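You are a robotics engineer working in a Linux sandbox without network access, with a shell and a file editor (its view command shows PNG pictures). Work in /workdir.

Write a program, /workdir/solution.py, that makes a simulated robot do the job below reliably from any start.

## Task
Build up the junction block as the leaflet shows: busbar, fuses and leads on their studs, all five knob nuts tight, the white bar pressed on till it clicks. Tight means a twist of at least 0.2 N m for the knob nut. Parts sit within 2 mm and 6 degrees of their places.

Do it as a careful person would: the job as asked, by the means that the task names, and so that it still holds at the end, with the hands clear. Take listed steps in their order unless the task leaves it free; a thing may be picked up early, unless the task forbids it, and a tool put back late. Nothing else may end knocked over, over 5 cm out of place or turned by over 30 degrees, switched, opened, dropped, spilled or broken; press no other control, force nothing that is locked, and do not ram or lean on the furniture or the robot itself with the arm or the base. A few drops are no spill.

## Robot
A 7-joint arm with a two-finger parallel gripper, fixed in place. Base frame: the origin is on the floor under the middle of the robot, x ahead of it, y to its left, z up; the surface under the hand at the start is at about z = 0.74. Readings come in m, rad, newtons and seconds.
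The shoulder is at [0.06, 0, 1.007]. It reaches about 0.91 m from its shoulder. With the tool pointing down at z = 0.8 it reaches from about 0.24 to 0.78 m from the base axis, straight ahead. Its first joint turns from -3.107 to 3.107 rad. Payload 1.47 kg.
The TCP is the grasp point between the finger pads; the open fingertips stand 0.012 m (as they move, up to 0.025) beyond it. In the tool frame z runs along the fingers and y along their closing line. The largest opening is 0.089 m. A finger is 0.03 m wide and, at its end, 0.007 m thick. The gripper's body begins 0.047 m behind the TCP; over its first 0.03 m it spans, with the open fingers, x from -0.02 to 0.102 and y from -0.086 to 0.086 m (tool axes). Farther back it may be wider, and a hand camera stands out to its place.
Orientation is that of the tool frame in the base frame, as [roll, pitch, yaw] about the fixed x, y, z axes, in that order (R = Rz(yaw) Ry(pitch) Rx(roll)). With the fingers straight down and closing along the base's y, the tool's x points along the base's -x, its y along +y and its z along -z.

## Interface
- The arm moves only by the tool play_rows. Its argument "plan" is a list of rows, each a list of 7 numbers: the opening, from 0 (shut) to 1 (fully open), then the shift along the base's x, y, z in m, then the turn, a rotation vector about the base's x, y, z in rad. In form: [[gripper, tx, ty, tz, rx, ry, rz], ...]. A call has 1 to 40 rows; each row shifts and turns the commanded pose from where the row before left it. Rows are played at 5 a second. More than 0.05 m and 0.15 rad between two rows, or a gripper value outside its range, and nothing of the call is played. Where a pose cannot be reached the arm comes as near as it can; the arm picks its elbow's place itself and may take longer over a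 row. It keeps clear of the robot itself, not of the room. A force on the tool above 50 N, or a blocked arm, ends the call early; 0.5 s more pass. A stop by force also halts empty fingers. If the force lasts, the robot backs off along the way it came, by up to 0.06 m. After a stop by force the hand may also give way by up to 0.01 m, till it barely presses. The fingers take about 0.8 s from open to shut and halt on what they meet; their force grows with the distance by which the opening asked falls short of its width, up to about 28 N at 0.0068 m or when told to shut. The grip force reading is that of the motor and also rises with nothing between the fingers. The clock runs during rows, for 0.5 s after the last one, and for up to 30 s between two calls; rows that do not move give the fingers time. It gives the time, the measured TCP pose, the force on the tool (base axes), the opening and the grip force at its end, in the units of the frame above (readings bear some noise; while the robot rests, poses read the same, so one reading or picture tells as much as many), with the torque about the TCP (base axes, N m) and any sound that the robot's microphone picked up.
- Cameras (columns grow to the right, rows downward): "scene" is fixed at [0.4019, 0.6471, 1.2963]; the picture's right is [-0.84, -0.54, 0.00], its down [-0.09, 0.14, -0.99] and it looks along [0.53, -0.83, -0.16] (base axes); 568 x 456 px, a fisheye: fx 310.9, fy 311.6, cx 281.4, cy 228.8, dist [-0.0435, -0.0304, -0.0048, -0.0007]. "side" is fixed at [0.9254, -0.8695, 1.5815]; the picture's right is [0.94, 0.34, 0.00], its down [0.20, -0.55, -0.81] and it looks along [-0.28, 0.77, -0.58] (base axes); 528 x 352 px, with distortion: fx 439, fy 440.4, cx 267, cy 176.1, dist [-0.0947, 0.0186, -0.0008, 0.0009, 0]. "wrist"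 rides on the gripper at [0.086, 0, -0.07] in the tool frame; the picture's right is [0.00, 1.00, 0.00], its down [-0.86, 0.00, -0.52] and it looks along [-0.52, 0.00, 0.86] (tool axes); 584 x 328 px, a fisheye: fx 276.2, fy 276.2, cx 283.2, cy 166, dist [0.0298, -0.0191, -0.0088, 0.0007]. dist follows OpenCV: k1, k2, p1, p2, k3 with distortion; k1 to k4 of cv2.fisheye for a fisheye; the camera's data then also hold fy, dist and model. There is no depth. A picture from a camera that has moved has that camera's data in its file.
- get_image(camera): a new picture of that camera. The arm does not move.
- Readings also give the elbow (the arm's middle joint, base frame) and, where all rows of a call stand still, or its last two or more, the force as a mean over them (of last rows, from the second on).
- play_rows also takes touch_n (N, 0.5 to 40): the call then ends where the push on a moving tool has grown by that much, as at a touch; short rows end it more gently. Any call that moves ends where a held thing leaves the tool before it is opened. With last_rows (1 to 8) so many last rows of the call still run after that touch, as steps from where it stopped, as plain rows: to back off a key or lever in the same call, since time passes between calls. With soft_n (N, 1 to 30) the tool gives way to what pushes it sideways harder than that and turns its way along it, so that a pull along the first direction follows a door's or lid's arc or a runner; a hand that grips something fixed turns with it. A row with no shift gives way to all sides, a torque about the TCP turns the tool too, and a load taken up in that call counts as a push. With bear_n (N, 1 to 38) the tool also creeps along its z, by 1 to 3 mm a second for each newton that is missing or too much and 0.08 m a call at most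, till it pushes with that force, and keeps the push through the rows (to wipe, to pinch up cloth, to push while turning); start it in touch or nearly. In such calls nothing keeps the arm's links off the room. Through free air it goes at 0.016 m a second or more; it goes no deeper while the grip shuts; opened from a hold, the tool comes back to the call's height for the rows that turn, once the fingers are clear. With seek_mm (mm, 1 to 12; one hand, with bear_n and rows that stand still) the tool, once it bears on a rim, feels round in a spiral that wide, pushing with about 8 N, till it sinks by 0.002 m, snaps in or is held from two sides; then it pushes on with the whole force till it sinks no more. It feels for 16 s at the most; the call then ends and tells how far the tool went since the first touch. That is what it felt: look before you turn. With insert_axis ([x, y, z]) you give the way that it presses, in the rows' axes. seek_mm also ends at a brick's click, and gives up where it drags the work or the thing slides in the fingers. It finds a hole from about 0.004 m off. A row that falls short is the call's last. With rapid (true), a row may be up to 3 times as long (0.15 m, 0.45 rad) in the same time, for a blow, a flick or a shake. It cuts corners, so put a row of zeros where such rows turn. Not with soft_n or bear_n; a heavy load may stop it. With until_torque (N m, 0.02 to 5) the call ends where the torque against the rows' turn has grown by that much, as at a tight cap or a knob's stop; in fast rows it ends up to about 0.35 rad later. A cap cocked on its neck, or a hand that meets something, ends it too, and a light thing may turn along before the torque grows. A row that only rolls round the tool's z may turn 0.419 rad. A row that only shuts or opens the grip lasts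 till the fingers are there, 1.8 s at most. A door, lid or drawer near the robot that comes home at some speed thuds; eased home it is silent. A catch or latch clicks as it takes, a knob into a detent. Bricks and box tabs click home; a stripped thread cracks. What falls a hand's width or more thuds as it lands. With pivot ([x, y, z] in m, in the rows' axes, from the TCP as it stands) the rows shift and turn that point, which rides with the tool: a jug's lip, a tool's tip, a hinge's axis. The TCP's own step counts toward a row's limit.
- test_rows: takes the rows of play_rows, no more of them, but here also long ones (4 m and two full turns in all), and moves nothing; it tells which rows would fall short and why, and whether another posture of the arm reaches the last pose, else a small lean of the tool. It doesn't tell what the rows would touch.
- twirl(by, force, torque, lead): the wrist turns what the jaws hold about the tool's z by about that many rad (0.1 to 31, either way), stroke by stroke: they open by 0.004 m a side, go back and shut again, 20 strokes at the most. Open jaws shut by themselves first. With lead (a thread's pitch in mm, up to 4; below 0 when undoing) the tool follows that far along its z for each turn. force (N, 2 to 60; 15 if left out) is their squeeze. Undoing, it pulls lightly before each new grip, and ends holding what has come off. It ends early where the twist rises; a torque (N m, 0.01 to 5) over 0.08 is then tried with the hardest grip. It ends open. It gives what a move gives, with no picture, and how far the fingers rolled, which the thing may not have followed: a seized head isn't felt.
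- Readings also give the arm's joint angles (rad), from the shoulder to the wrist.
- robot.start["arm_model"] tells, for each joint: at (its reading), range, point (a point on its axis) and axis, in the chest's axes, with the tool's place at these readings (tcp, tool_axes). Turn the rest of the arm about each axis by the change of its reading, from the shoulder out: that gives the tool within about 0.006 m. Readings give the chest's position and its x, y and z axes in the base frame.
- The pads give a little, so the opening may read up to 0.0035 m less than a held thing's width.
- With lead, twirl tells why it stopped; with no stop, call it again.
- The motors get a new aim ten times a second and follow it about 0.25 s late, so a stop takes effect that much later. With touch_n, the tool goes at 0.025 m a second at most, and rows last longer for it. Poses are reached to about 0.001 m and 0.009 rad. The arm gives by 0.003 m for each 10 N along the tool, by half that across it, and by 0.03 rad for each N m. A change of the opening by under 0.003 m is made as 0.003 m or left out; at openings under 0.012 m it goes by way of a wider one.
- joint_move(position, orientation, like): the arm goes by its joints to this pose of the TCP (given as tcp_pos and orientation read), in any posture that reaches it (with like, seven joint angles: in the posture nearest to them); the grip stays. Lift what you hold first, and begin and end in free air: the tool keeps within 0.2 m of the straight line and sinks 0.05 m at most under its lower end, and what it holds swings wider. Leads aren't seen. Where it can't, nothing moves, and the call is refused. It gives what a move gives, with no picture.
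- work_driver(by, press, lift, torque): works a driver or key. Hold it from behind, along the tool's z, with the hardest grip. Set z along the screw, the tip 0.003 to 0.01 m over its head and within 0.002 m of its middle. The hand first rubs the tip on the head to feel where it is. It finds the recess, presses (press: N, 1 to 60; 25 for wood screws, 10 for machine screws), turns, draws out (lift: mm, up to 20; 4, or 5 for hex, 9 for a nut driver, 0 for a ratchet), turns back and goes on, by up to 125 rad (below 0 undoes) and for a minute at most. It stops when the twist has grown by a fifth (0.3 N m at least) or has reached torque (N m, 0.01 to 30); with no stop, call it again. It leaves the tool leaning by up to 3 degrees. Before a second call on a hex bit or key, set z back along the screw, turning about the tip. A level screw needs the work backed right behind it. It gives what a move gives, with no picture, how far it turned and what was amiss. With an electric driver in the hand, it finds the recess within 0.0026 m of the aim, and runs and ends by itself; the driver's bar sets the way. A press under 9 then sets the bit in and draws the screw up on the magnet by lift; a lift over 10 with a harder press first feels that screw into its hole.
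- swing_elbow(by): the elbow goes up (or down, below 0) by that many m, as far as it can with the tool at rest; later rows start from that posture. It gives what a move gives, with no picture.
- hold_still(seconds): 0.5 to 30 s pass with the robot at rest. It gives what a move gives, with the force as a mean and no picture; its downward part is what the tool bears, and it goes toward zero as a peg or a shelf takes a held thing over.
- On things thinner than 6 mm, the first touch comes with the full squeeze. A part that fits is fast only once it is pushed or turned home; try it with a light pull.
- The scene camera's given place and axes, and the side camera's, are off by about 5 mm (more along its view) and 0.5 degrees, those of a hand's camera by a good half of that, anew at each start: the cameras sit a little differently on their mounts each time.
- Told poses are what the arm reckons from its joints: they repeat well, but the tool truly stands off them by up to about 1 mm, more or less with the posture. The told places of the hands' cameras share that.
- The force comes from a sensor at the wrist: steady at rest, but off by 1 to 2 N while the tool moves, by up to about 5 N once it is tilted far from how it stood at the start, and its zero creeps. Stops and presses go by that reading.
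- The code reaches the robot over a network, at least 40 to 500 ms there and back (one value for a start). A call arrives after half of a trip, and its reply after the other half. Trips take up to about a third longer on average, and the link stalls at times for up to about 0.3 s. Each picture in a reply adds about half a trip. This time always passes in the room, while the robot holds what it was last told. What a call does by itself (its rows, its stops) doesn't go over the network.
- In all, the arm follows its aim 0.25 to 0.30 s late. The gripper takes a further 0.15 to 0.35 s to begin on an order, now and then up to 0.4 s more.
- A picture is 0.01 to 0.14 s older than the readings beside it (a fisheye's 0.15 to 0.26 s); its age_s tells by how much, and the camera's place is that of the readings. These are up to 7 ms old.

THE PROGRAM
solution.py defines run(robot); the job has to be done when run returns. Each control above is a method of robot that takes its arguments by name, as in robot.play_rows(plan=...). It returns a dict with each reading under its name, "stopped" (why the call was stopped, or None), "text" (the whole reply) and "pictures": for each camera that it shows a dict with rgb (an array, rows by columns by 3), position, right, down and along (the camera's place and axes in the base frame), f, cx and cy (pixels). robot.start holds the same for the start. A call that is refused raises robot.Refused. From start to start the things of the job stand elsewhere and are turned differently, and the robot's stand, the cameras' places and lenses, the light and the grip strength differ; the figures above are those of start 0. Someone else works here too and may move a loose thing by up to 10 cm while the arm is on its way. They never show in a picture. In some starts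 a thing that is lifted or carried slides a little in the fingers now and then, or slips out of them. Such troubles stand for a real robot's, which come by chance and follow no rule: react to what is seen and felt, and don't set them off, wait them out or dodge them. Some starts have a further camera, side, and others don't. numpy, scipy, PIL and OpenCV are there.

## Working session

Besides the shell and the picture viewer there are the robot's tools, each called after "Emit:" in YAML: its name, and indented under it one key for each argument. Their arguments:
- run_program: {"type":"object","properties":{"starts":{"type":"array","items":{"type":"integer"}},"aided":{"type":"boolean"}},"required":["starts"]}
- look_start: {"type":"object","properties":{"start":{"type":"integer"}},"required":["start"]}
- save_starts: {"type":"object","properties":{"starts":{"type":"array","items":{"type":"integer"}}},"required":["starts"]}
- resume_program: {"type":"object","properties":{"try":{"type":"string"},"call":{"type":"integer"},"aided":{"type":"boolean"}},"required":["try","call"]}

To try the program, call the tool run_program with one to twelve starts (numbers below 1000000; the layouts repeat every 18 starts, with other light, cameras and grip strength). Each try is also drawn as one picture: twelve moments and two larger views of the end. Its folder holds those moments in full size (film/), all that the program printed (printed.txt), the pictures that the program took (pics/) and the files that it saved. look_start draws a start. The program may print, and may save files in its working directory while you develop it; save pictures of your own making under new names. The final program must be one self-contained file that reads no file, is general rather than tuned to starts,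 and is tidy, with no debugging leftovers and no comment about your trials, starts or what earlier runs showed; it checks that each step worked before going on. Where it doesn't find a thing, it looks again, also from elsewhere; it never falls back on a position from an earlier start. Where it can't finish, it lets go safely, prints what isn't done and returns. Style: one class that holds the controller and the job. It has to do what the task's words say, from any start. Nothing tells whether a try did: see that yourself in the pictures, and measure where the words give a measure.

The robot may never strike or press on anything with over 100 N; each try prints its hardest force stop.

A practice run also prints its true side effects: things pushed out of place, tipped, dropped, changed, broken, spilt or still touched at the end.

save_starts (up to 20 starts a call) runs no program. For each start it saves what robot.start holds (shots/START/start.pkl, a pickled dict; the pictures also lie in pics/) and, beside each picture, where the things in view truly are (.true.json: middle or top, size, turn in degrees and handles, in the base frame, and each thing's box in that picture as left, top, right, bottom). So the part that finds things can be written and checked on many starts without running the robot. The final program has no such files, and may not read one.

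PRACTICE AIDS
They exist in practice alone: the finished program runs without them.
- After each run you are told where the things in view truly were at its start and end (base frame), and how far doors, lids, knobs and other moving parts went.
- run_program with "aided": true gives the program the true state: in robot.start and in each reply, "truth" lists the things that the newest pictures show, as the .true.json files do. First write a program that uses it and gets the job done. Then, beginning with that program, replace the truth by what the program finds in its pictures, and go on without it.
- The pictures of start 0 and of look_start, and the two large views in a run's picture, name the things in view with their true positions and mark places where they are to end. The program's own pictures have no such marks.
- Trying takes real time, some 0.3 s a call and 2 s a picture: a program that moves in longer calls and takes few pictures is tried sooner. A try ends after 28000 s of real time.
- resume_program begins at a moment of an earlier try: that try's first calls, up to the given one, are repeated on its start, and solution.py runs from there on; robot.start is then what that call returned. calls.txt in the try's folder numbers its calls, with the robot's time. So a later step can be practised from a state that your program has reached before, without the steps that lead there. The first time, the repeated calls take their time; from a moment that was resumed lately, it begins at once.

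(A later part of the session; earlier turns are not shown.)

```bash
cd /workdir; sed -n 1,520p src/c_job.py
```

```text
# ------------------------------------------------------------------------------------------ job

SHOULDER = np.array([60.0, 0.0, 1007.0])
ARM_REACH = 645.0       # from the shoulder to the wrist, with the elbow not quite straight
WRIST = (247.0, 76.0)   # how far the wrist lies behind the TCP, and off the tool's axis
ROLL_LIMIT = 2.7        # of the camera, either way from pointing away from the shoulder
PITCH_LIMITS = (-0.52, 1.08)
LEAN_LIMIT = 0.92       # sideways, with the fingertips on the table
THREAD = 1.25           # the studs' pitch
STROKE = 4.9            # one turn of the wrist on a nut

# The leaflet's steps in their order: each part and its place in the block's frame.
STEPS = [('busbar', shift(0, 0, 40) @ turn(z=pi / 2)),
         ('blue fuse', shift(-25.5, -55, 40)), ('yellow fuse', shift(-25.5, 55, 40)),
         ('blue lead', shift(-51, -55, 44.7)), ('yellow lead', shift(-51, 55, 44.7)),
         ('red lead', shift(0, 0, 43.5)),
         ('nut', shift(0, 55, 44.3)), ('nut', shift(0, 0, 46)), ('nut', shift(0, -55, 44.3)),
         ('nut', shift(-51, 55, 47.2)), ('nut', shift(-51, -55, 47.2)),
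         ('bar', shift(-136, 0, 59) @ turn(z=pi / 2))]
OVERHANG = np.array([(-186, -61, 0), (-154, 61, 60)])     # the room under the leads' ends

# Holds on the parts: the width in the jaws, the point that is gripped and how far the fingertips
# pass it. The second group is for parts that lie on their side or back.
HOLDS = {name: Record(width=width, point=point, depth=depth) for name, width, point, depth in [
    ('busbar', 20, (0, 0, 1.5), 4), ('fuse', 19, (0, 0, 6.8), 1.8), ('lead', 13, (-44, 0, 6.3), 4.8),
    ('nut', 26.6, (0, 0, 20.5), 4.5), ('bar', 16, (0, 0, 7), 4),
    ('nut neck', 16, (0, 0, 4), 3.5), ('fuse tabs', 68, (0, 0, 3.5), 3), ('lead ring', 2.4, (8, 0, 1.2), -2),
    ('fuse side', 13.6, (0, 0, 6.8), 1.8), ('bar side', 14, (0, 0, 7), -3)]}

# For each kind of part:
#   others: further places along the part to grip it by
#   turns: the number of its turns onto itself about the vertical
#   lists: the rolls about its length at which it can lie
#   hover: how far over its place it hangs clear of the studs
#   rest: how far over its place it may come to rest once it is on them
KINDS = {
    'busbar': Record(others=(-25, 25), turns=2, lists=(0,), hover=21, rest=5.5),
    'fuse': Record(others=(-8, 8), turns=2, lists=(0, pi / 2, -pi / 2, pi), hover=20, rest=5.5),
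    'lead': Record(others=(12, -25, -55), turns=1, lists=(0, 1.05, -1.05, 2.09, -2.09), hover=22, rest=4.5),
    'nut': Record(turns=24, hover=16, rest=12),
    'bar': Record(others=(-65, -35, 35, 65), turns=2, lists=(0, pi / 2), hover=18, rest=8),
}
PITCHES = (0, 0.3, -0.3, 0.55, 0.8, 1.0)
NUDGES = [(0, 0), (0, 0), (0.9, 0), (-0.9, 0), (0, 0.9), (0, -0.9)]

LYING = (3, 3, 1e-3, 1e-4, 1e-4, 0.05)      # how far a pose may be off, for fit_edges
LOOSE = (3, 3, 3, 0.1, 0.1, 0.1)
MOUNT = (3, 3, 3, 0.005, 0.005, 0.005)
SETTLED = (0.5, 0.5, 1e-3, 1e-4, 1e-4, 0.002)
GRIPPED = (0.6, 0.2, 0.02, 0.003, 0.003, 0.003)
FIRM = (0.1, 0.2, 0.02, 0.003, 0.003, 0.003)


def telling_materials(name):
    return {'block': ['slate'], 'board': ['white'], 'busbar': ['copper'], 'bar': ['white'],
            'nut': ['black', 'brass']}.get(name, name.split()[:1])


def lowest(thing):
    return carried(thing.pose, thing.shape.corners)[:, 2].min()


def middle(thing):
    return carried(thing.pose, thing.shape.middle)


def resting(shape, attitude, x, y, z):
    """The pose of the shape in that attitude, with its middle over (x, y), standing at height z."""
    centre = carried(attitude, shape.middle)
    return shift(x - centre[0], y - centre[1], z - carried(attitude, shape.corners)[:, 2].min()) @ attitude


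def rolled(shape, roll):
    """The attitude of the shape, rolled so about its length, with both of its ends on the ground."""
    x, _, z = carried(turn(x=roll), shape.corners).T
    rise = z[x < shape.middle[0]].min() - z[x > shape.middle[0]].min()
    return turn(y=-rise / np.ptp(x)) @ turn(x=roll)


def ways_to_grip(part):
    """Lists of ways to take the part as it lies. Those of the first list bring it on, to its place or
    toward upright. The others, ever more awkward, serve to move it to where one of those can be had."""
    def ways(hold, headings, pitches=PITCHES, asides=(0,), alongs=(0,), skews=(0,)):
        return [Record(hold=HOLDS[hold], heading=heading, pitch=pitch, aside=aside, along=along, skew=skew)
                for heading, pitch, aside, along, skew in product(headings, pitches, asides, alongs, skews)]

    name, pose, all_round = part.name.split()[-1], part.pose, np.arange(24) * pi / 12
    if name != 'nut':
        roll, headings = list_angle(pose), bearing(pose[:, 0]) + np.array([0, pi])
        hold = name + ' side' if name in ('fuse', 'bar') and 1 < abs(roll) < 2 else name
        rest = ways(hold, headings, alongs=(0, *part.kind.others), skews=(0, -0.3, 0.3, -0.6, 0.6, -0.9, 0.9))
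        if abs(roll) < 1 or name == 'bar':
            best = ways(hold, headings[:part.kind.turns], (0,))
        elif name == 'lead':
            best = ways('lead ring', headings, (0,))
        else:
            best = ways('fuse tabs', headings[:1 + (abs(roll) > 2)] - np.sign(roll) * pi / 2, (-0.25,), (-6,))
    elif tilt(pose) < 0.6:
        best, rest = ways('nut', all_round, (0,)), ways('nut', all_round, asides=(0, -7, 7))
    elif tilt(pose) > 2.3:
        best, rest = (ways('nut neck', all_round, pitches, (-4, -9)) for pitches in (PITCH_LIMITS[:1], PITCHES))
    else:
        headings = bearing(pose[:, 2]) + np.array([0, pi])
        best = ways('nut', headings[:1], [max(PITCH_LIMITS[1] - 0.05 - tilt(pose), PITCH_LIMITS[0])])
        rest = ways('nut', headings, skews=(0, -0.4, 0.4))
    return [best] + [[way for way in rest if (abs(way.pitch) > 0.6) + 2 * np.ceil(abs(way.skew) / 0.7) == rank]
                     for rank in range(6)]


def arm_state(tool):
    """The tool's azimuth, radius and height round the shoulder, its roll and its lean."""
    offset = tool[:3, 3] - SHOULDER
    local = turn(z=-bearing(offset)) @ tool
    axis = np.cross([0, 0, -1], local[:3, 2])
    lean = axis / (norm(axis) + 1e-12) * (pi - tilt(tool))
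    roll = bearing((turn(*-lean) @ local)[:3, 0])
    return np.array([bearing(offset), norm(offset[:2]), tool[2, 3], roll, *lean[:2]])


def arm_pose(azimuth, radius, z, roll, lean_x, lean_y):
    return (shift(*SHOULDER[:2]) @ turn(z=azimuth) @ shift(radius, 0, z) @ turn(lean_x, lean_y)
            @ hand(roll))


def wrist(tool):
    side = carried(inv(tool), SHOULDER)[:2]
    return carried(tool, [*side / norm(side) * WRIST[1], -WRIST[0]])


def in_reach(tool):
    return 230 < norm(wrist(tool) - SHOULDER) < ARM_REACH - 2 and abs(arm_state(tool)[3]) < ROLL_LIMIT


def overreach(tool):
    """The level shift by which the wrist lies beyond the arm's reach."""
    x, y, z = wrist(tool) - SHOULDER
    return max(1 - np.sqrt(max(ARM_REACH ** 2 - z ** 2, 0)) / np.hypot(x, y), 0) * np.array([x, y, 0])


def drawn_in(tool):
    return shift(*-overreach(tool)) @ tool


def leaned_in(tool, pivot, headway):
    """The pose, leaned about the pivot as far as it takes for it to be reached with room to rise."""
    lean = np.cross(overreach(shift(z=headway) @ tool), [0, 0, 1]) / (wrist(tool) - pivot)[2]
    return shift(*pivot) @ turn(*lean) @ shift(*-pivot) @ tool


def straight(start, end, step, angle=0.14):
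    """Poses from start to end, at most step and angle apart."""
    move, rotation = end[:3, 3] - start[:3, 3], rotation_vector(end @ inv(start))
    count = max(1, int(np.ceil(max(norm(move) / step, norm(rotation) / angle))))
    return [shift(*start[:3, 3] + part * move) @ turn(*part * rotation) @ shift(*-start[:3, 3]) @ start
            for part in np.arange(1, count + 1) / count]


def box_distance(points, low, high):
    outside = np.maximum(np.maximum(low - points, points - high), 0)
    return np.sqrt(np.einsum('ij,ij->i', outside, outside).min(initial=1e4))


class JunctionBlockJob:
    """Moves the arm, keeps track of the things on the table and does the leaflet's steps.

    A step that meets a setback raises RuntimeError; the part is then looked for and taken anew.
    """

    def __init__(self, robot):
        self.robot = robot
        self.note(robot.start)
        self.aim = self.tool            # the commanded pose
        self.opening = FULL_OPENING     # the commanded opening
        self.balance = np.ones(3, np.float32)
        self.mount = np.eye(4)          # from the camera's told place to its true one
        self.camera_on_tool = inv(self.tool) @ self.view_of(robot.start).camera
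        self.table_z = 740.0
        self.table = self.block = None
        self.things = []                # all that stands on the table
        self.held = None                # the part in the jaws; its grip is its pose in the tool
        self.to_do = list(STEPS)

    # ------------------------------------------------------------------------------------ moving

    def note(self, reply):
        roll, pitch, yaw = reply['orientation']
        self.tool = (shift(*1000 * np.array(reply['tcp_pos'])) @ turn(z=yaw) @ turn(y=pitch)
                     @ turn(x=roll))
        self.width = 1000 * reply['grip_width']
        self.reply = reply

    def play(self, poses, still=0, **options):
        """Moves the tool through the poses and tells whether it got to the last."""
        poses = [self.aim, *poses]
        poses += poses[-1:] * still
        for first in range(0, len(poses) - 1, 40):
            batch = poses[first:first + 41]
            self.note(self.robot.play_rows(plan=self.rows(batch), **options))
            if self.reply['stopped'] or 'out of reach' in self.reply['text']:
                self.aim = self.tool
                return False
            self.aim = batch[-1]
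        return True

    def rows(self, poses):
        return [[float(value) for value in (self.opening / FULL_OPENING, *(b - a)[:3, 3] / 1000,
                                            *rotation_vector(b @ inv(a)))]
                for a, b in zip(poses, poses[1:])]

    def glide(self, goal, way=None):
        """Moves through free air, straight or along the way, and makes sure that it arrives."""
        for _ in range(3):
            if not self.play(way or straight(self.aim, goal, 15), still=2):
                raise RuntimeError(f'a move ended early ({self.reply["stopped"] or "out of reach"})')
            # Contact leaves the commanded pose uncertain; the poses reached in free air restore it.
            error = inv(self.aim) @ self.tool
            if norm(error[:3, 3]) < 2 and norm(rotation_vector(error)) < 0.02:
                self.aim = self.aim @ shift(*0.3 * error[:3, 3]) @ turn(*0.3 * rotation_vector(error))
                return
            self.aim, way = self.tool, None
        raise RuntimeError('the arm does not follow')

    def rise(self, height):
        self.glide(drawn_in(shift(z=height) @ self.aim))

    def bear(self, force, rows):
        """Pushes down with that force for a while, eases off and tells what was heard."""
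        heard = ''
        for push in (force, 1):
            self.play([], still=rows, bear_n=push)
            heard += self.reply['text'].partition('heard:')[2]
        self.aim = shift(z=self.tool[2, 3] - self.aim[2, 3]) @ self.aim
        return heard

    def lower(self, goal, beyond, touch):
        """Goes down to the goal and so far beyond, or till it touches; tells how far over the goal
        it stopped."""
        near, end = (shift(z=min(z, self.aim[2, 3] - goal[2, 3])) @ goal for z in (10 - beyond, -beyond))
        if not self.play(straight(self.aim, near, 5) + straight(near, end, 2), touch_n=touch):
            self.aim = shift(z=self.tool[2, 3] - goal[2, 3]) @ goal
        return self.aim[2, 3] - goal[2, 3]

    def set_opening(self, opening):
        self.opening = min(opening, FULL_OPENING)
        self.play([], still=2)

    def cloud(self, without=None):
        """Points on the skin of all that the hand has to keep clear of."""
        points = np.vstack([np.zeros((0, 3))] + [carried(thing.pose, thing.shape.skin)
                                                 for thing in self.known(without, self.held)])
        return points[points[:, 2] > self.table_z + 1]

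    def clearance(self, tool, opening, cloud, load=None):
        """How near the hand in that pose, with the part in it, comes to the points."""
        points = carried(inv(tool), cloud)
        gap = norm(cloud - wrist(tool), axis=1).min(initial=200) - 55
        if load:
            gap = min(gap, box_distance(carried(inv(load.grip), points), load.shape.low, load.shape.high))
        points[:, 1] = abs(points[:, 1])
        points = points[(points[:, 1] < 130) & (abs(points[:, 0] - 40) < 120)]
        return min(gap, *(box_distance(points, *corners)
                          for corners in (*finger_boxes(opening), *body_boxes(opening))))

    def headroom(self, tool, opening):
        """How far the hand's body and the wrist stay over the table."""
        corners = [corner for low, high in body_boxes(opening) for corner in product(
            (low[0], high[0]), (-high[1], high[1]), (low[2], high[2]))]
        return min(carried(tool, corners)[:, 2].min(), wrist(tool)[2] - 55) - self.table_z

    def routes(self, goal):
        """Ways to the goal, up, round the shoulder and down, that keep clear of everything."""
        start, end, cloud = arm_state(self.aim), arm_state(goal), self.cloud()
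        if start[3] * self.reply['joint angles'][6] > 1:
            start[3] -= np.sign(start[3]) * 2 * pi
        opening = max(self.opening, self.width)

        def leg(a, b, fineness=1):
            d = b - a
            count = int(np.ceil(fineness * max(norm([d[0] * max(a[1], b[1]), d[1], d[2]]) / 40,
                                               (abs(d[0] + d[3]) + norm(d[4:]) * (1 + abs(d[0]))) / 0.14)))
            return [drawn_in(arm_pose(*a + d * (i + 1) / count)) for i in range(count)]

        def is_free(tool):
            loads = [Record(pose=tool @ self.held.grip, shape=self.held.shape)] if self.held else []
            return (self.headroom(tool, opening) > 30
                    and carried(tool, (0, 0, TIP))[2] > self.table_z + 42
                    and all(lowest(load) > self.table_z + 38 for load in loads)
                    and self.clearance(tool, opening, cloud, self.held) > 7)

        for radius, rise in product((900, 520, 420), (0, 15, 30, 50, 80, 120, 170, 230)):
            floor = min(start[2], end[2]) + rise
            stops = [[state[0], r, max(state[2], floor), *state[3:]] for state, r in (
                (start, start[1]), (start, min(start[1], radius)),
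                (end, min(end[1], radius)), (end, end[1]))]
            stops = np.array([start, *stops, end])
            if is_free(drawn_in(arm_pose(*stops[1]))) and all(
                    is_free(tool) for a, b in zip(stops[1:4], stops[2:5]) for tool in leg(a, b, 2)):
                yield [tool for a, b in zip(stops, stops[1:]) for tool in leg(a, b)] or [goal]

    def travel(self, goal, then=None):
        """Goes to the goal if there is a way to it, and on from it to then; tells if there was."""
        for way in islice(self.routes(goal), 3):
            trial = [self.aim, *way[::-1][::len(way) // 36 + 1][::-1], goal if then is None else then]
            if 'would fall short' not in self.robot.test_rows(plan=self.rows(trial)):
                self.glide(goal, way)
                return True
        return False

    def unwind(self):
        """Brings the empty arm back to its usual posture if its joints have wound up."""
        joints, azimuth = self.reply['joint angles'], arm_state(self.aim)[0]
        if abs(joints[2]) > 1.4 or abs(joints[4]) > 1.6:
            goal = arm_pose(azimuth, 440, self.table_z + 330, 0, 0, 0)
            if not self.travel(goal):
                self.play(straight(self.aim, shift(z=150) @ self.aim, 30))
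            self.note(self.robot.joint_move(position=(goal[:3, 3] / 1000).tolist(),
                                            orientation=[pi, 0.0, float(azimuth)],
                                            like=[float(azimuth), 0.0, 0.0, 1.9, 0.0, 1.4, 0.0]))
            trace('unwind', joints, self.reply['joint angles'], self)
            self.aim = self.tool

    # ----------------------------------------------------------------------------------- looking

    def view_of(self, reply):
        return make_view(reply['pictures']['wrist'], self.tool, self.width, self.balance, self.mount)

    def look(self):
        return self.view_of(self.robot.get_image(camera='wrist'))

    def known(self, *without):
        return [thing for thing in self.things if all(thing is not other for other in without)]

    def scenery(self, *without):
        return [self.table, *self.known(*without)]

    def look_around(self):
        """Pictures of the whole table, from high up."""
        self.opening, views = FULL_OPENING, []
        stops = list(zip(np.radians(np.arange(-72, 73, 24)), [0.9, 0.6] * 4))
        for azimuth, lean in stops if arm_state(self.aim)[0] < 0 else stops[::-1]:
            if self.travel(arm_pose(azimuth, 440, self.table_z + 330, 0, 0, -lean)):
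                views.append(self.look())
        return views

    def look_at(self, target, count, distance, without=None):
        """Pictures of a point from so many sides."""
        self.opening, views, cloud = FULL_OPENING, [], self.cloud()
        choices = []
        for roll, pitch, farther in product(np.arange(-2.4, 2.5, 0.4), (0, 0.3, 0.6, 0.9), (1, 1.25, 1.6)):
            tool = hand(bearing(target - SHOULDER) + roll, pitch)
            camera = tool @ self.camera_on_tool
            tool = shift(*target - carried(camera, (0, 0, distance * farther))) @ tool
            eye = carried(tool, self.camera_on_tool[:3, 3])
            if in_reach(tool) and self.clearance(tool, FULL_OPENING, cloud) > 20:
                covered = hidden(target + np.c_[ring(10, 6), np.zeros(6)], eye, self.known(without))
                choices.append(Record(tool=tool, ray=camera[:3, 2], roll=roll,
                                      cost=pitch + 2 * (farther - 1) + 4 * covered.mean()))
        rays = []
        while choices and len(views) < count:
            roll = arm_state(self.aim)[3]
            choices.sort(key=lambda choice: choice.cost + 0.15 * abs(choice.roll - roll) + sum(
                5 * max(0.75 - norm(choice.ray - ray), 0) for ray in rays))
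            choice = choices.pop(0)
            if self.travel(choice.tool):
                views.append(self.look())
                rays.append(choice.ray)
        return views

    def add(self, name, shape, pose):
        self.things.append(Record(name=name, shape=shape, pose=pose, kind=KINDS.get(name.split()[-1]),
                                  grip=None, misses=[], setbacks=0, done=False))
        return self.things[-1]

    def search(self, name, shape, views, area, gain, width, without=None):
        """The best place for the shape among the unexplained patches of its material, or None."""
        known, results = self.scenery(without), []
        attitudes = [turn(z=yaw) for yaw in np.linspace(0, 2 * pi, 72, endpoint=False)]
        if name == 'nut':
            attitudes = [np.eye(4), turn(x=pi)]
        z = self.table_z + (18 if name == 'busbar' else 0)
        mask = sum(gain[material].clip(0) for material in telling_materials(name)) > 0.35
        for outline in blobs(area, mask, width)[:10]:
            centre, sides, _ = cv2.minAreaRect(outline)
            if max(sides) > 0.4 * shape.radius and norm(centre - SHOULDER[:2]) < 930:
                poses = [resting(shape, attitude, *centre, z) for attitude in attitudes]
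                step = max(1.5, shape.radius / 40)
                results += match(shape, poses, 25 + 0.3 * shape.radius, step, views, known)[:1]
        results = [result for result in results if result.news > 0.3 and result.right > 0.55]
        if not results:
            return None
        best = max(results, key=lambda result: result.news + result.right)
        return fit_edges(shape, best.pose, views, known[1:], LYING, searches=(3, 2, 1.5)).pose

    def read_table(self, views):
        """Finds the table, the block and all that is in the way."""
        area = grid((300, 0, self.table_z), 950, 4)
        mats = blobs(area, mosaic(views, area, [])[1]['mat'] > 0.5, 20)
        if not mats:
            raise RuntimeError('the table was not found')
        (x, y), (length, depth), angle = cv2.minAreaRect(mats[0])
        top = box((4 - length / 2, length / 2 - 4), (4 - depth / 2, depth / 2 - 4), (-1, 0), 'mat')
        self.table = Record(shape=model([top], 200),
                            pose=shift(x, y, self.table_z) @ turn(z=np.radians(angle)))
        self.things = []
        gain = mosaic(views, area, self.scenery())[0]
        pose = self.search('block', SHAPES['block'], views, area, gain, 100)
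        if pose is None:
            raise RuntimeError('the block was not found')
        self.block = self.add('block', SHAPES['block'], pose)
        for outline in blobs(area, gain['white'] > 0.4, 20)[:1]:
            leaflet = leaflet_model('white')
            poses = [resting(leaflet, turn(z=yaw), *outline.mean(0), self.table_z)
                     for yaw in np.arange(0, 2 * pi, 0.07)]
            pose = match(leaflet, poses, 200, 8, views, self.scenery())[0].pose
            pose = fit_edges(leaflet, pose, views, self.things, (10, 10, *LYING[2:]),
                             searches=(8, 5, 3, 2)).pose
            self.add('leaflet', leaflet_model('any'), pose)
        gain = mosaic(views, area, self.scenery())[0]
        pose = self.search('board', SHAPES['board'], views, area, gain, 30)
        if pose is not None:
            self.add('board', SHAPES['board'], pose)
        gain = mosaic(views, area, self.scenery())[0]
        for outline in blobs(area, gain['any'] * (gain['mat'] == 0) > 0.6, 44):
            corners = cv2.boxPoints(cv2.minAreaRect(outline))
            corners += 12 * (corners - corners.mean(0)) / norm(corners - corners.mean(0), axis=1)[:, None]
            solid = prism(*[np.c_[corners, np.full(4, z)] for z in (0, 110)], 'any')
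            self.add('clutter', model([solid], 10), shift(z=self.table_z))

    def find_parts(self, views):
        """Adds the parts that are not yet known."""
        area = grid((300, 0, self.table_z + 10), 950, 3)
        gain = mosaic(views, area, self.scenery())[0]
        names = [name for name, _ in STEPS] + ['green fuse']
        for name in sorted(set(names), key=lambda name: (-SHAPES[name].radius, name)):
            for _ in range(names.count(name) - sum(thing.name == name for thing in self.things)):
                pose = self.search(name, SHAPES[name], views, area, gain, 12 if name == 'nut' else 7)
                if pose is not None:
                    self.add(name, SHAPES[name], pose)

    def calibrate(self, overview):
        """Measures the block from all sides, and with it how the camera sits on its mount."""
        block = self.block
        views = overview + self.look_at(carried(block.pose, (-50, 0, 40)), 4, 210, block)

        def adjust(freedom, searches):
            fit = fit_edges(block.shape, block.pose, views, self.known(block), freedom,
                            mount_freedom=MOUNT, searches=searches)
            if fit.support < 0.3:
                raise RuntimeError('the block could not be measured')
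            block.pose, self.mount = fit.pose, self.mount @ fit.mount
            for view in views:
                view.camera = view.camera @ fit.mount

        adjust((5, 5, 3, *LYING[3:]), (10, 7, 5, 3, 2, 1.5))
        self.opening = 0
        deck = block.pose @ shift(-45, 0, DECK + TIP) @ hand(0)
        if not self.travel(shift(z=35) @ deck) or self.lower(deck, 8, 3) < -7:
            raise RuntimeError('the height of the block could not be felt')
        self.bear(3, 4)
        self.table_z = self.tool[2, 3] - TIP - DECK
        self.rise(45)
        for thing in self.scenery():
            thing.pose[2, 3] = self.table_z
        adjust(LYING, (6, 4, 3, 2, 1.5))

    def take_stock(self):
        """Finds everything on the table."""
        views = self.look_around()
        self.balance = colour_balance(views)
        for view in views:
            view.image *= self.balance
        self.read_table(views)
        self.calibrate(views)
        for thing in self.things:
            if thing.name in ('board', 'leaflet'):
                thing.pose = fit_edges(thing.shape, thing.pose, views, self.known(thing), LYING).pose
        self.find_parts(views)

    def identify(self, part, views):
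        """Works out how the part lies near its known place; tells whether it is there."""
        shape, known, cloud = part.shape, self.scenery(part), self.cloud(part)
        distance = norm(cloud[:, :2] - middle(part)[:2], axis=1)
        heights = {round(cloud[distance < reach, 2].max(initial=self.table_z) - self.table_z)
                   for reach in (0, 5, 10, 18)} | ({18} if part.name == 'busbar' else set())
        step = max(0.8, shape.radius / 70)

        def guess(attitudes, near, span):
            poses = [resting(shape, attitude, *carried(near, shape.middle)[:2], self.table_z + height)
                     for attitude in attitudes for height in heights]
            return [found for found in match(shape, poses, span, step, views, known)[:1] if found.score > 0]

        def spun(attitude, count):
            return [turn(z=yaw) @ attitude for yaw in np.arange(count) * 2 * pi / count]

        def is_propped(pose):
            heights = carried(pose, shape.corners)[:, 2] - self.table_z
            return heights.min() > -2.5 and (part.name == 'nut' or heights.max() > shape.high[2] + 5)

        if part.name == 'nut':
            trials = [(found, freedom) for lean, count in ((0, 1), (pi, 1), (1.23, 16), (pi / 2, 16))
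                      for found in guess(spun(turn(y=lean), count), part.pose, 16)
                      for freedom in (LYING, LOOSE)]
        else:
            headings = spun(turn(z=bearing(part.pose[:, 0])), 64)[:64 // part.kind.turns]
            slopes = [((0,), LYING)]
            if distance.min(initial=1e3) < shape.radius:
                slopes += [((-0.4, -0.2, 0, 0.2, 0.4), LOOSE)]
            span = 16 + 0.6 * shape.radius
            trials = [(found, freedom) for rough in guess(headings, part.pose, span)
                      for roll, (pitches, freedom) in product(part.kind.lists, slopes)
                      for found in guess([turn(z=yaw) @ rough.pose @ turn(y=pitch) @ rolled(shape, roll)
                                          for yaw in (-0.04, 0, 0.04) for pitch in pitches],
                                         rough.pose, span)]
        fits, doubt = [], 0.08 if part.name == 'nut' or part.setbacks else 0.25
        for found, freedom in trials:
            fit = fit_edges(shape, found.pose, views, known[1:], freedom)
            apart = abs(fit.pose - found.pose)[2] @ [shape.radius, shape.radius, 0, 1]
            if freedom is LYING or is_propped(fit.pose) and (apart > 3.5 or abs(found.pose[2, 0]) > 0.1):
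                fit.fill = match(shape, [fit.pose], step, step, views, known)[0]
                fit.merit = (fit.support + fit.fill.right - doubt * (freedom is LOOSE)
```

```bash
cd /workdir; sed -n 520,923p src/c_job.py
```

```text
                fit.merit = (fit.support + fit.fill.right - doubt * (freedom is LOOSE)
                             + fit.fill.score / max(found.score for found, _ in trials))
                fits.append(fit)
        best = max(fits, key=lambda fit: fit.merit, default=None)
        trace('identify', part.name, best, fits, self)
        if best is None or best.fill.right < 0.7 or best.fill.news < 0.15 or best.support < 0.25:
            return False
        part.pose = best.pose
        return True

    def locate(self, part):
        """Measures the part from close by. If it is gone, looks for it farther and farther off."""
        for scope in ('near', 'wide', 'all', None):
            views = self.look_at(middle(part), 2, 150 + 0.4 * part.shape.radius, part)
            if self.identify(part, views):
                return
            area = grid((*middle(part)[:2], self.table_z + 10), 220, 2)
            if scope == 'wide':
                views = self.look_at(middle(part), 3, 320, part)
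            elif scope == 'all':
                views, area = self.look_around(), grid((300, 0, self.table_z + 10), 950, 3)
            if scope:
                gain = mosaic(views, area, self.scenery(part))[0]
                pose = self.search(part.name, part.shape, views, area, gain, 7, part)
                part.pose = part.pose if pose is None else pose
        self.things = self.known(part)
        raise RuntimeError('it was not found')

    def fit_grip(self, view, freedom, move=np.eye(4)):
        """Fits the held part to the view, from its known grip, moved between the pads."""
        part, pads = self.held, self.tool @ shift(z=TIP - 5)
        return fit_edges(part.shape, pads @ move @ inv(pads) @ self.tool @ part.grip, [view], [],
                         freedom, pads)

    def check_grip(self, view):
        """Measures anew how the held part sits in the jaws, in case it has slid."""
        part = self.held
        firm = self.fit_grip(view, FIRM)
        pitches = (0,) if part.name == 'nut' else (-0.08, 0, 0.08)
        freedom = (*FIRM[:2], 3, FIRM[3], 0.06 if any(pitches) else FIRM[4], FIRM[5])
        loose = max((self.fit_grip(view, freedom, shift(z=z) @ turn(y=pitch))
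                     for z, pitch in product((0, 3, 6), pitches)), key=lambda fit: fit.support)
        trace('inspect', part, firm, loose, 0, self)
        if loose.support > firm.support + 0.04:
            part.grip = inv(self.tool) @ loose.pose

    # ---------------------------------------------------------------------------------- gripping

    def grasp(self, part, way, cloud):
        """The hand's pose and opening for taking the part in that way, or None if it cannot be had."""
        hold, tip = way.hold, tip_length(way.hold.width)
        point = carried(part.pose, np.add(hold.point, (way.along, 0, 0)))
        square = (shift(*point) @ hand(way.heading, way.pitch)
                  @ shift(12 * max(np.sin(way.pitch), 0) - way.aside, 0, hold.depth - tip))
        floor = lowest(part) + 1.3
        if part.name == 'busbar':
            floor -= 4 if floor > self.table_z + 16 and way.along == 0 else 0.8
        square = shift(z=max(floor - carried(square, [(-15, 0, tip), (15, 0, tip)])[:, 2].min(), 0)) @ square
        tool = shift(*point) @ turn(z=way.skew) @ shift(*-point) @ square
        if not in_reach(tool) or any(norm((tool - miss) * [30, 30, 30, 1]) < 15 for miss in part.misses):
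            return None
        # The jaws square the part up as they close.
        listing = list_angle(part.pose) if hold is HOLDS['lead ring'] else 0
        squared = (part.pose @ shift(*hold.point) @ turn(x=np.sign(listing) * pi / 2 - listing)
                   @ shift(*np.negative(hold.point)))
        load, skin = Record(shape=part.shape, grip=inv(square) @ squared), carried(part.pose, part.shape.skin)
        snug = next((opening for opening in np.arange(hold.width + 6, FULL_OPENING, 3)
                     if self.clearance(tool, opening, skin) > 2.5), None)
        for opening in (min(snug + 6, FULL_OPENING), snug) if snug else ():
            room = min(self.clearance(shift(z=z) @ tool, opening, cloud, load if way.skew else None)
                       for z in ((0, 12, 30) if way.pitch else (0,)))
            if room > 1.2 and self.headroom(tool, opening) > 8:
                cost = (max(6 - room, 0) + 3 * (opening == snug) + 3 * abs(way.pitch) + 10 * abs(way.skew)
                        + abs(way.along) / 30 + 0.3 * abs(arm_state(tool)[3] - 0.7 * arm_state(self.aim)[3]))
                return Record(tool=tool, grip=load.grip, opening=opening, width=hold.width, cost=cost)
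        return None

    def grasps(self, part, lists=None):
        """The grasps on the part that are in reach and clear, the best first."""
        cloud = self.cloud(part)
        cloud = cloud[norm(cloud[:, :2] - middle(part)[:2], axis=1) < 420]
        for ways in ways_to_grip(part)[:lists]:
            yield from sorted(filter(None, (self.grasp(part, way, cloud) for way in ways)),
                              key=lambda grasp: grasp.cost)

    def pick(self, part):
        """Takes the part up from where it was measured."""
        for grasp in self.grasps(part):
            self.opening = grasp.opening
            if self.travel(shift(z=35) @ grasp.tool, grasp.tool):
                break
        else:
            raise RuntimeError('it cannot be gripped where it lies')
        view, known = self.look(), self.scenery(part)
        fit = fit_edges(part.shape, part.pose, [view], known[1:], (1, 1, *LYING[2:5], 0.02))
        fill = match(part.shape, [fit.pose], 1, 1, [view], known)
        trace('hover', part, fit, fill, grasp, self)
        if not fill or fill[0].right < 0.55 or fit.support < 0.2:
            raise RuntimeError('it is no longer where it was')
        tool, part.pose = fit.pose @ inv(part.pose) @ grasp.tool, fit.pose
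        self.play(straight(self.aim, drawn_in(shift(z=30) @ tool), 10))
        short = self.lower(tool, 0, 4)
        part.misses.append(tool)
        if short > 2.5:
            raise RuntimeError('a finger met something on the way down')
        if short > 0:
            self.play([shift(z=0.7) @ self.aim])
        self.set_opening(0)
        trace('gripped', part, short, self)
        if abs(self.width - grasp.width) > 2.5:
            raise RuntimeError('the jaws did not close on it')
        off = carried(inv(tool), self.tool[:3, 3])
        part.grip, part.misses, self.held = shift(-off[0], 0, -off[2]) @ grasp.grip, [], part
        fit = self.fit_grip(self.look(), GRIPPED)
        trace('reference', part, fit, self)
        part.grip = inv(self.tool) @ fit.pose
        self.rise(35)

    def release(self):
        """Opens the jaws and draws them off."""
        if self.held:
            self.held.pose, self.held = self.tool @ self.held.grip, None
        outward, lean = -self.aim[:3, 2], abs(self.aim[2, 1])
        if lean > 0.2:
            # The lower finger needs room to open, and would roll the part back if it rose under it.
            self.play([shift(z=5 * lean) @ self.aim])
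            outward = outward * (1, 1, 0) / norm(outward[:2])
        self.set_opening(self.width + 8)
        back = shift(*15 * outward) @ self.aim
        goal = drawn_in(shift(z=42 - 15 * outward[2]) @ back)
        self.glide(goal, straight(self.aim, back, 5) + straight(back, goal, 15))

    def resting_pitch(self, part):
        """The pitch of the hand at which the held part would stay as it is set down."""
        if part.name == 'nut' or abs(part.grip[1, 0]) > 0.7:
            upright = np.arctan2(part.grip[0, 2], -part.grip[2, 2])
            pitches = wrapped(upright + np.array([0, -pi / 2, pi / 2, pi]))
        else:
            pitches = wrapped(np.arctan2(part.grip[2, 0], part.grip[0, 0]) + np.array([0, pi]))
        beyond = abs(pitches.clip(*PITCH_LIMITS) - pitches)
        return pitches.clip(*PITCH_LIMITS)[np.argmin(np.maximum(beyond, 0.3))]

    def is_under_leads(self, shape, pose):
        """Whether the leads' ends, which will stand out over the table, would shut the shape in."""
        return box_distance(carried(inv(self.block.pose) @ pose, shape.skin), *OVERHANG) < 25

    def free_patches(self, part, pitch):
        """Places on the table with room for the held part and the fingers, each with a heading for
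        the hand, the handiest first."""
        attitude, skin = hand(0, pitch), part.shape.skin
        tips = list(product((-15, 15), (-self.width / 2 - 12, self.width / 2 + 12), [TIP]))
        outline = carried(attitude, np.vstack([carried(part.grip, skin[::len(skin) // 30]), tips]))
        outline = (outline - carried(attitude @ part.grip, part.shape.middle)) @ (1, 1j, 0)
        azimuth, radius, roll = (axis.ravel() for axis in np.meshgrid(
            np.arange(-1.6, 1.6, 0.04), np.arange(380, 730, 20), np.arange(-2.5, 2.6, 0.25)))
        spots = SHOULDER[0] + radius * np.exp(1j * azimuth)
        points = spots[:, None] + np.exp(1j * (azimuth + roll))[:, None] * outline
        points = np.stack([points.real, points.imag, 0 * points.real], -1)
        local = carried(inv(self.table.pose), points)[..., :2]
        room = (self.table.shape.high[:2] - abs(local)).min((1, 2)) - 15
        gaps = cKDTree(self.cloud()[:, :2]).query(points[room > 8, :, :2], distance_upper_bound=80)[0]
        room[room > 8] = np.minimum(room[room > 8], gaps.min(1))
        strain = abs(abs(roll) - 1.5) if abs(pitch) > 0.4 else abs(roll - arm_state(self.aim)[3] / 2)
        cost = (abs(spots - self.aim[:2, 3] @ (1, 1j)) + 10 * (60 - room).clip(0) + 60 * strain
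                + 2 * (radius - 620).clip(0))
        return [(spots[i].real, spots[i].imag, azimuth[i] + roll[i])
                for i in np.argsort(cost) if room[i] > 8]

    def set_down_poses(self, part):
        """The hand's poses that set the held part down where it can be taken up well."""
        pitch, cloud = self.resting_pitch(part), self.cloud()
        listing, plans = list_angle(hand(0, pitch) @ part.grip), [(0, 1), (0, 2), (0, 0)]
        if part.name.split()[-1] in ('lead', 'bar') and abs(listing) > 1 and abs(pitch) < 0.1:
            plans.insert(0, (-np.sign(listing) * LEAN_LIMIT, 1))
        for (lean, lists), (x, y, heading) in product(plans, self.free_patches(part, pitch)[:700]):
            attitude = hand(heading, pitch) @ part.grip @ turn(x=lean)
            pose = resting(part.shape, attitude, x, y, self.table_z)
            tool = pose @ inv(part.grip)
            if (in_reach(tool) and self.headroom(tool, self.width) > (-8 if lean else 8)
                    and not self.is_under_leads(part.shape, pose)
                    and self.clearance(tool, self.width + 10, cloud) > 6
                    and (not lists or any(self.grasps(Record(**{**vars(part), 'pose': pose}), lists)))):
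                yield tool

    def put_down(self):
        """Sets the held part down on a free patch of the table."""
        part = self.held
        for tool in islice(self.set_down_poses(part), 40):
            if not self.travel(shift(z=40) @ tool, tool):
                continue
            short = self.lower(tool, 6, 3)
            trace('down', part, short, self)
            if short < 10:
                return self.release()
            self.rise(35)
        raise RuntimeError('there is no room to set it down')

    # -------------------------------------------------------------------------------- assembling

    def seat_poses(self, part, place):
        """The hand's poses that bring the held part to its place, the best first."""
        cloud, turns = self.cloud(), part.kind.turns
        if part.name == 'nut' and (abs(carried(part.grip, HOLDS['nut'].point)[0]) > 1.5
                                   or part.grip[2, 2] > -np.cos(0.05)):
            return []
        wanted = 2.5 if part.name == 'nut' else 0
        tools = [place @ turn(z=2 * pi * k / turns) @ inv(part.grip) for k in range(turns)]
        tools = [leaned_in(tool, place[:3, 3], part.kind.hover + 12) for tool in tools
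                 if tilt(tool) > pi - 0.2 and norm(overreach(tool)) < 8]
        tools = [tool for tool in tools if in_reach(tool)]
        tools.sort(key=lambda tool: abs(arm_state(tool)[3] - wanted))
        return [tool for tool in tools[:3]
                if self.clearance(shift(z=3.5) @ tool, self.width + 6, cloud) > 0.5]

    def thread_on(self, part, place):
        """Lowers the held part onto its studs or pins; tells whether its grip allowed that."""
        hover, rest = part.kind.hover, part.kind.rest
        if not any(self.travel(shift(z=hover) @ tool, tool) for tool in self.seat_poses(part, place)):
            return False
        for nudge in NUDGES if part.name == 'nut' else NUDGES[:2]:
            view = self.look()
            self.check_grip(view)
            part.pose = self.tool @ part.grip
            block = fit_edges(self.block.shape, self.block.pose, [view], self.known(self.block), SETTLED,
                              searches=(2, 1.5))
            target = block.pose @ inv(self.block.pose) @ place @ shift(*nudge)
            tool = min(self.seat_poses(part, target), key=lambda tool: norm(tool - self.aim), default=None)
            if tool is None or norm(rotation_vector(tool @ inv(self.aim))) > 0.5:
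                return False
            self.play(straight(self.aim, shift(z=hover - 2) @ tool, 10))
            short = self.lower(tool, 2, 3)
            trace('thread', part, short, block, target, self)
            if short > rest and part.name != 'nut':
                self.play([], still=6, bear_n=3, seek_mm=3)
                self.aim, short = self.tool, self.tool[2, 3] - tool[2, 3]
                trace('thread', part, short, block, target, self)
            if short < rest and (part.name != 'nut' or self.start_thread()):
                return True
            self.glide(shift(z=hover) @ tool)
        return False

    def stroke(self, start, angle):
        """The poses that turn a nut down its thread by the angle."""
        return [start @ turn(z=part * angle) @ shift(z=part * angle / (2 * pi) * THREAD)
                for part in np.arange(1, 13) / 12]

    def start_thread(self):
        """Turns the nut onto its stud and tries with a light pull whether the thread has taken."""
        start = self.aim
        free = self.play(self.stroke(start, STROKE), bear_n=4, until_torque=0.15)
        self.bear(1, 2)
        turned = self.aim
        fast = not self.play(straight(turned, shift(z=4) @ turned, 1), touch_n=3)
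        trace('start', free, fast, (self.tool - start)[2, 3], (turned - start)[2, 3], self)
        if fast and self.reply['stopped'] and 'left the tool' in self.reply['stopped']:
            raise RuntimeError('it slipped out of the jaws')
        self.aim = shift(z=self.tool[2, 3] - turned[2, 3]) @ turned
        if fast and free:
            return True
        angle = (arm_state(start)[3] - arm_state(turned)[3]) % (2 * pi)
        self.play(self.stroke(self.aim, -angle))
        return False

    def screw_down(self, place):
        """Runs the started nut down its stud in long strokes, then tightens it."""
        nut, self.held = self.held, None
        nut.pose = self.aim @ nut.grip
        left = nut.pose[2, 3] - place[2, 3]
        end = self.aim @ shift(*carried(nut.grip, HOLDS['nut'].point)[:2])
        while left > 1.6:
            self.set_opening(self.width + 8)
            self.glide(end)
            self.play([end @ turn(z=-part * STROKE) for part in np.arange(1, 13) / 12])
            self.set_opening(0)
            if abs(self.width - HOLDS['nut'].width) > 2.5:
                raise RuntimeError('it came off its stud')
            turned = self.play(self.stroke(self.aim, STROKE), until_torque=0.15)
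            trace('stroke', left, turned, place, self)
            if not turned:
                break
            end, left = self.aim, left - STROKE / (2 * pi) * THREAD
        for _ in range(3):
            self.note(self.robot.twirl(by=12, force=15, lead=THREAD, torque=0.3))
            self.aim, self.opening = self.tool, self.width
            trace('twirl', place, self)
            if 'torque asked for' in self.reply['text']:
                nut.pose = place
                return self.rise(40)
        raise RuntimeError('it did not come tight')

    def press_home(self, place):
        """Lets go of the bar on its pins and presses it down with shut fingers till it clicks."""
        self.release()
        self.set_opening(0)
        top = SHAPES['bar'].high[2]
        for along, force in ((0, 24), (0, 31), (0, 38), (-55, 34), (55, 34)):
            tool = min((place @ shift(along, 0, top + TIP) @ hand(heading) for heading in (0, pi)),
                       key=lambda tool: norm(tool - self.aim))
            self.glide(shift(z=15) @ tool)
            self.lower(tool, 4, 4)
            heard = self.bear(force, 9)
            trace('press', force, heard, tool, self)
            clicked = 'snap' in heard or 'click' in heard
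            if clicked:
                self.rise(20)
                self.set_opening(40)
                return
        raise RuntimeError('it did not click')

    def is_seated(self, part, place):
        """Looks whether the part sits in its place."""
        view, known = self.look(), self.scenery(part)
        fit = fit_edges(part.shape, place, [view], known[1:], LYING)
        fill = match(part.shape, [fit.pose], 1, 1, [view], known)
        error = inv(place) @ fit.pose
        trace('seated', part, fit, fill, error, self)
        return (bool(fill) and fill[0].right > 0.65 and fit.support > 0.2 and norm(error[:3, 3]) < 3
                and (part.name == 'nut' or abs(bearing(error[:, 0])) < 0.05))

    def next_part(self, name):
        """The loose part to take next for the step of that name: one that is in its way, or else
        the handiest of that name."""
        for _ in range(2):
            loose = [thing for thing in self.things
                     if not thing.done and thing.name in (later for later, _ in self.to_do)]
            parts = [part for part in loose if name.endswith('lead') and part.setbacks < 3
                     and self.is_under_leads(part.shape, part.pose) and part.name != name]
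            parts = parts or [part for part in loose if part.name == name]
            if parts:
                return min(parts, key=lambda part: norm(middle(part) - self.block.pose[:3, 3])
                           + 300 * (tilt(part.pose) > 2) + 1000 * (part.setbacks // 3))
            self.find_parts(self.look_around())
        raise RuntimeError('it was not found')

    def install(self, name, seat):
        """Puts one part in its place."""
        place, part, setback = self.block.pose @ seat, None, None
        for _ in range(16):
            try:
                if setback:
                    self.let_go()
                    setback = None
                self.unwind()
                part = self.next_part(name)
                self.locate(part)
                self.pick(part)
                if part.name != name or not self.thread_on(part, place):
                    self.put_down()
                    continue
                if name == 'nut':
                    self.screw_down(place)
                elif name == 'bar':
                    self.press_home(place)
                else:
                    self.release()
                if not self.is_seated(part, place):
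                    raise RuntimeError('it does not sit in its place')
                part.pose, part.done = place, True
                return
            except (RuntimeError, self.robot.Refused) as error:
                setback = error
                if part:
                    part.setbacks += 1
                print(f'{name}: {error}')
        raise RuntimeError(f'{name}: {setback or "it could not be brought onto its place"}')

    def let_go(self):
        """Frees the hand after a setback."""
        part = self.held
        if part and self.width < 1.2:
            x, y, _ = carried(self.tool @ part.grip, part.shape.middle)
            part.pose, self.held = resting(part.shape, self.tool @ part.grip, x, y, self.table_z), None
        if self.held:
            self.rise(20)
            self.put_down()
        else:
            self.release()

    def withdraw(self):
        """Leaves the hand empty and clear of the work."""
        if self.held or self.opening == 0:
            try:
                self.let_go()
            except (RuntimeError, self.robot.Refused):
                if self.held:
                    self.lower(self.aim, self.aim[2, 3] - self.table_z, 3)
                self.set_opening(self.width + 8)
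        self.play(straight(self.aim, shift(z=60) @ self.aim, 30))

    def run(self):
        try:
            self.take_stock()
            while self.to_do:
                self.install(*self.to_do[0])
                self.to_do.pop(0)
        except (RuntimeError, self.robot.Refused) as error:
            print(f'Stopped: {error}. Not done:', ', '.join(name for name, _ in self.to_do))
        else:
            print('The junction block is built up.')
        self.withdraw()


def run(robot):
    JunctionBlockJob(robot).run()
```

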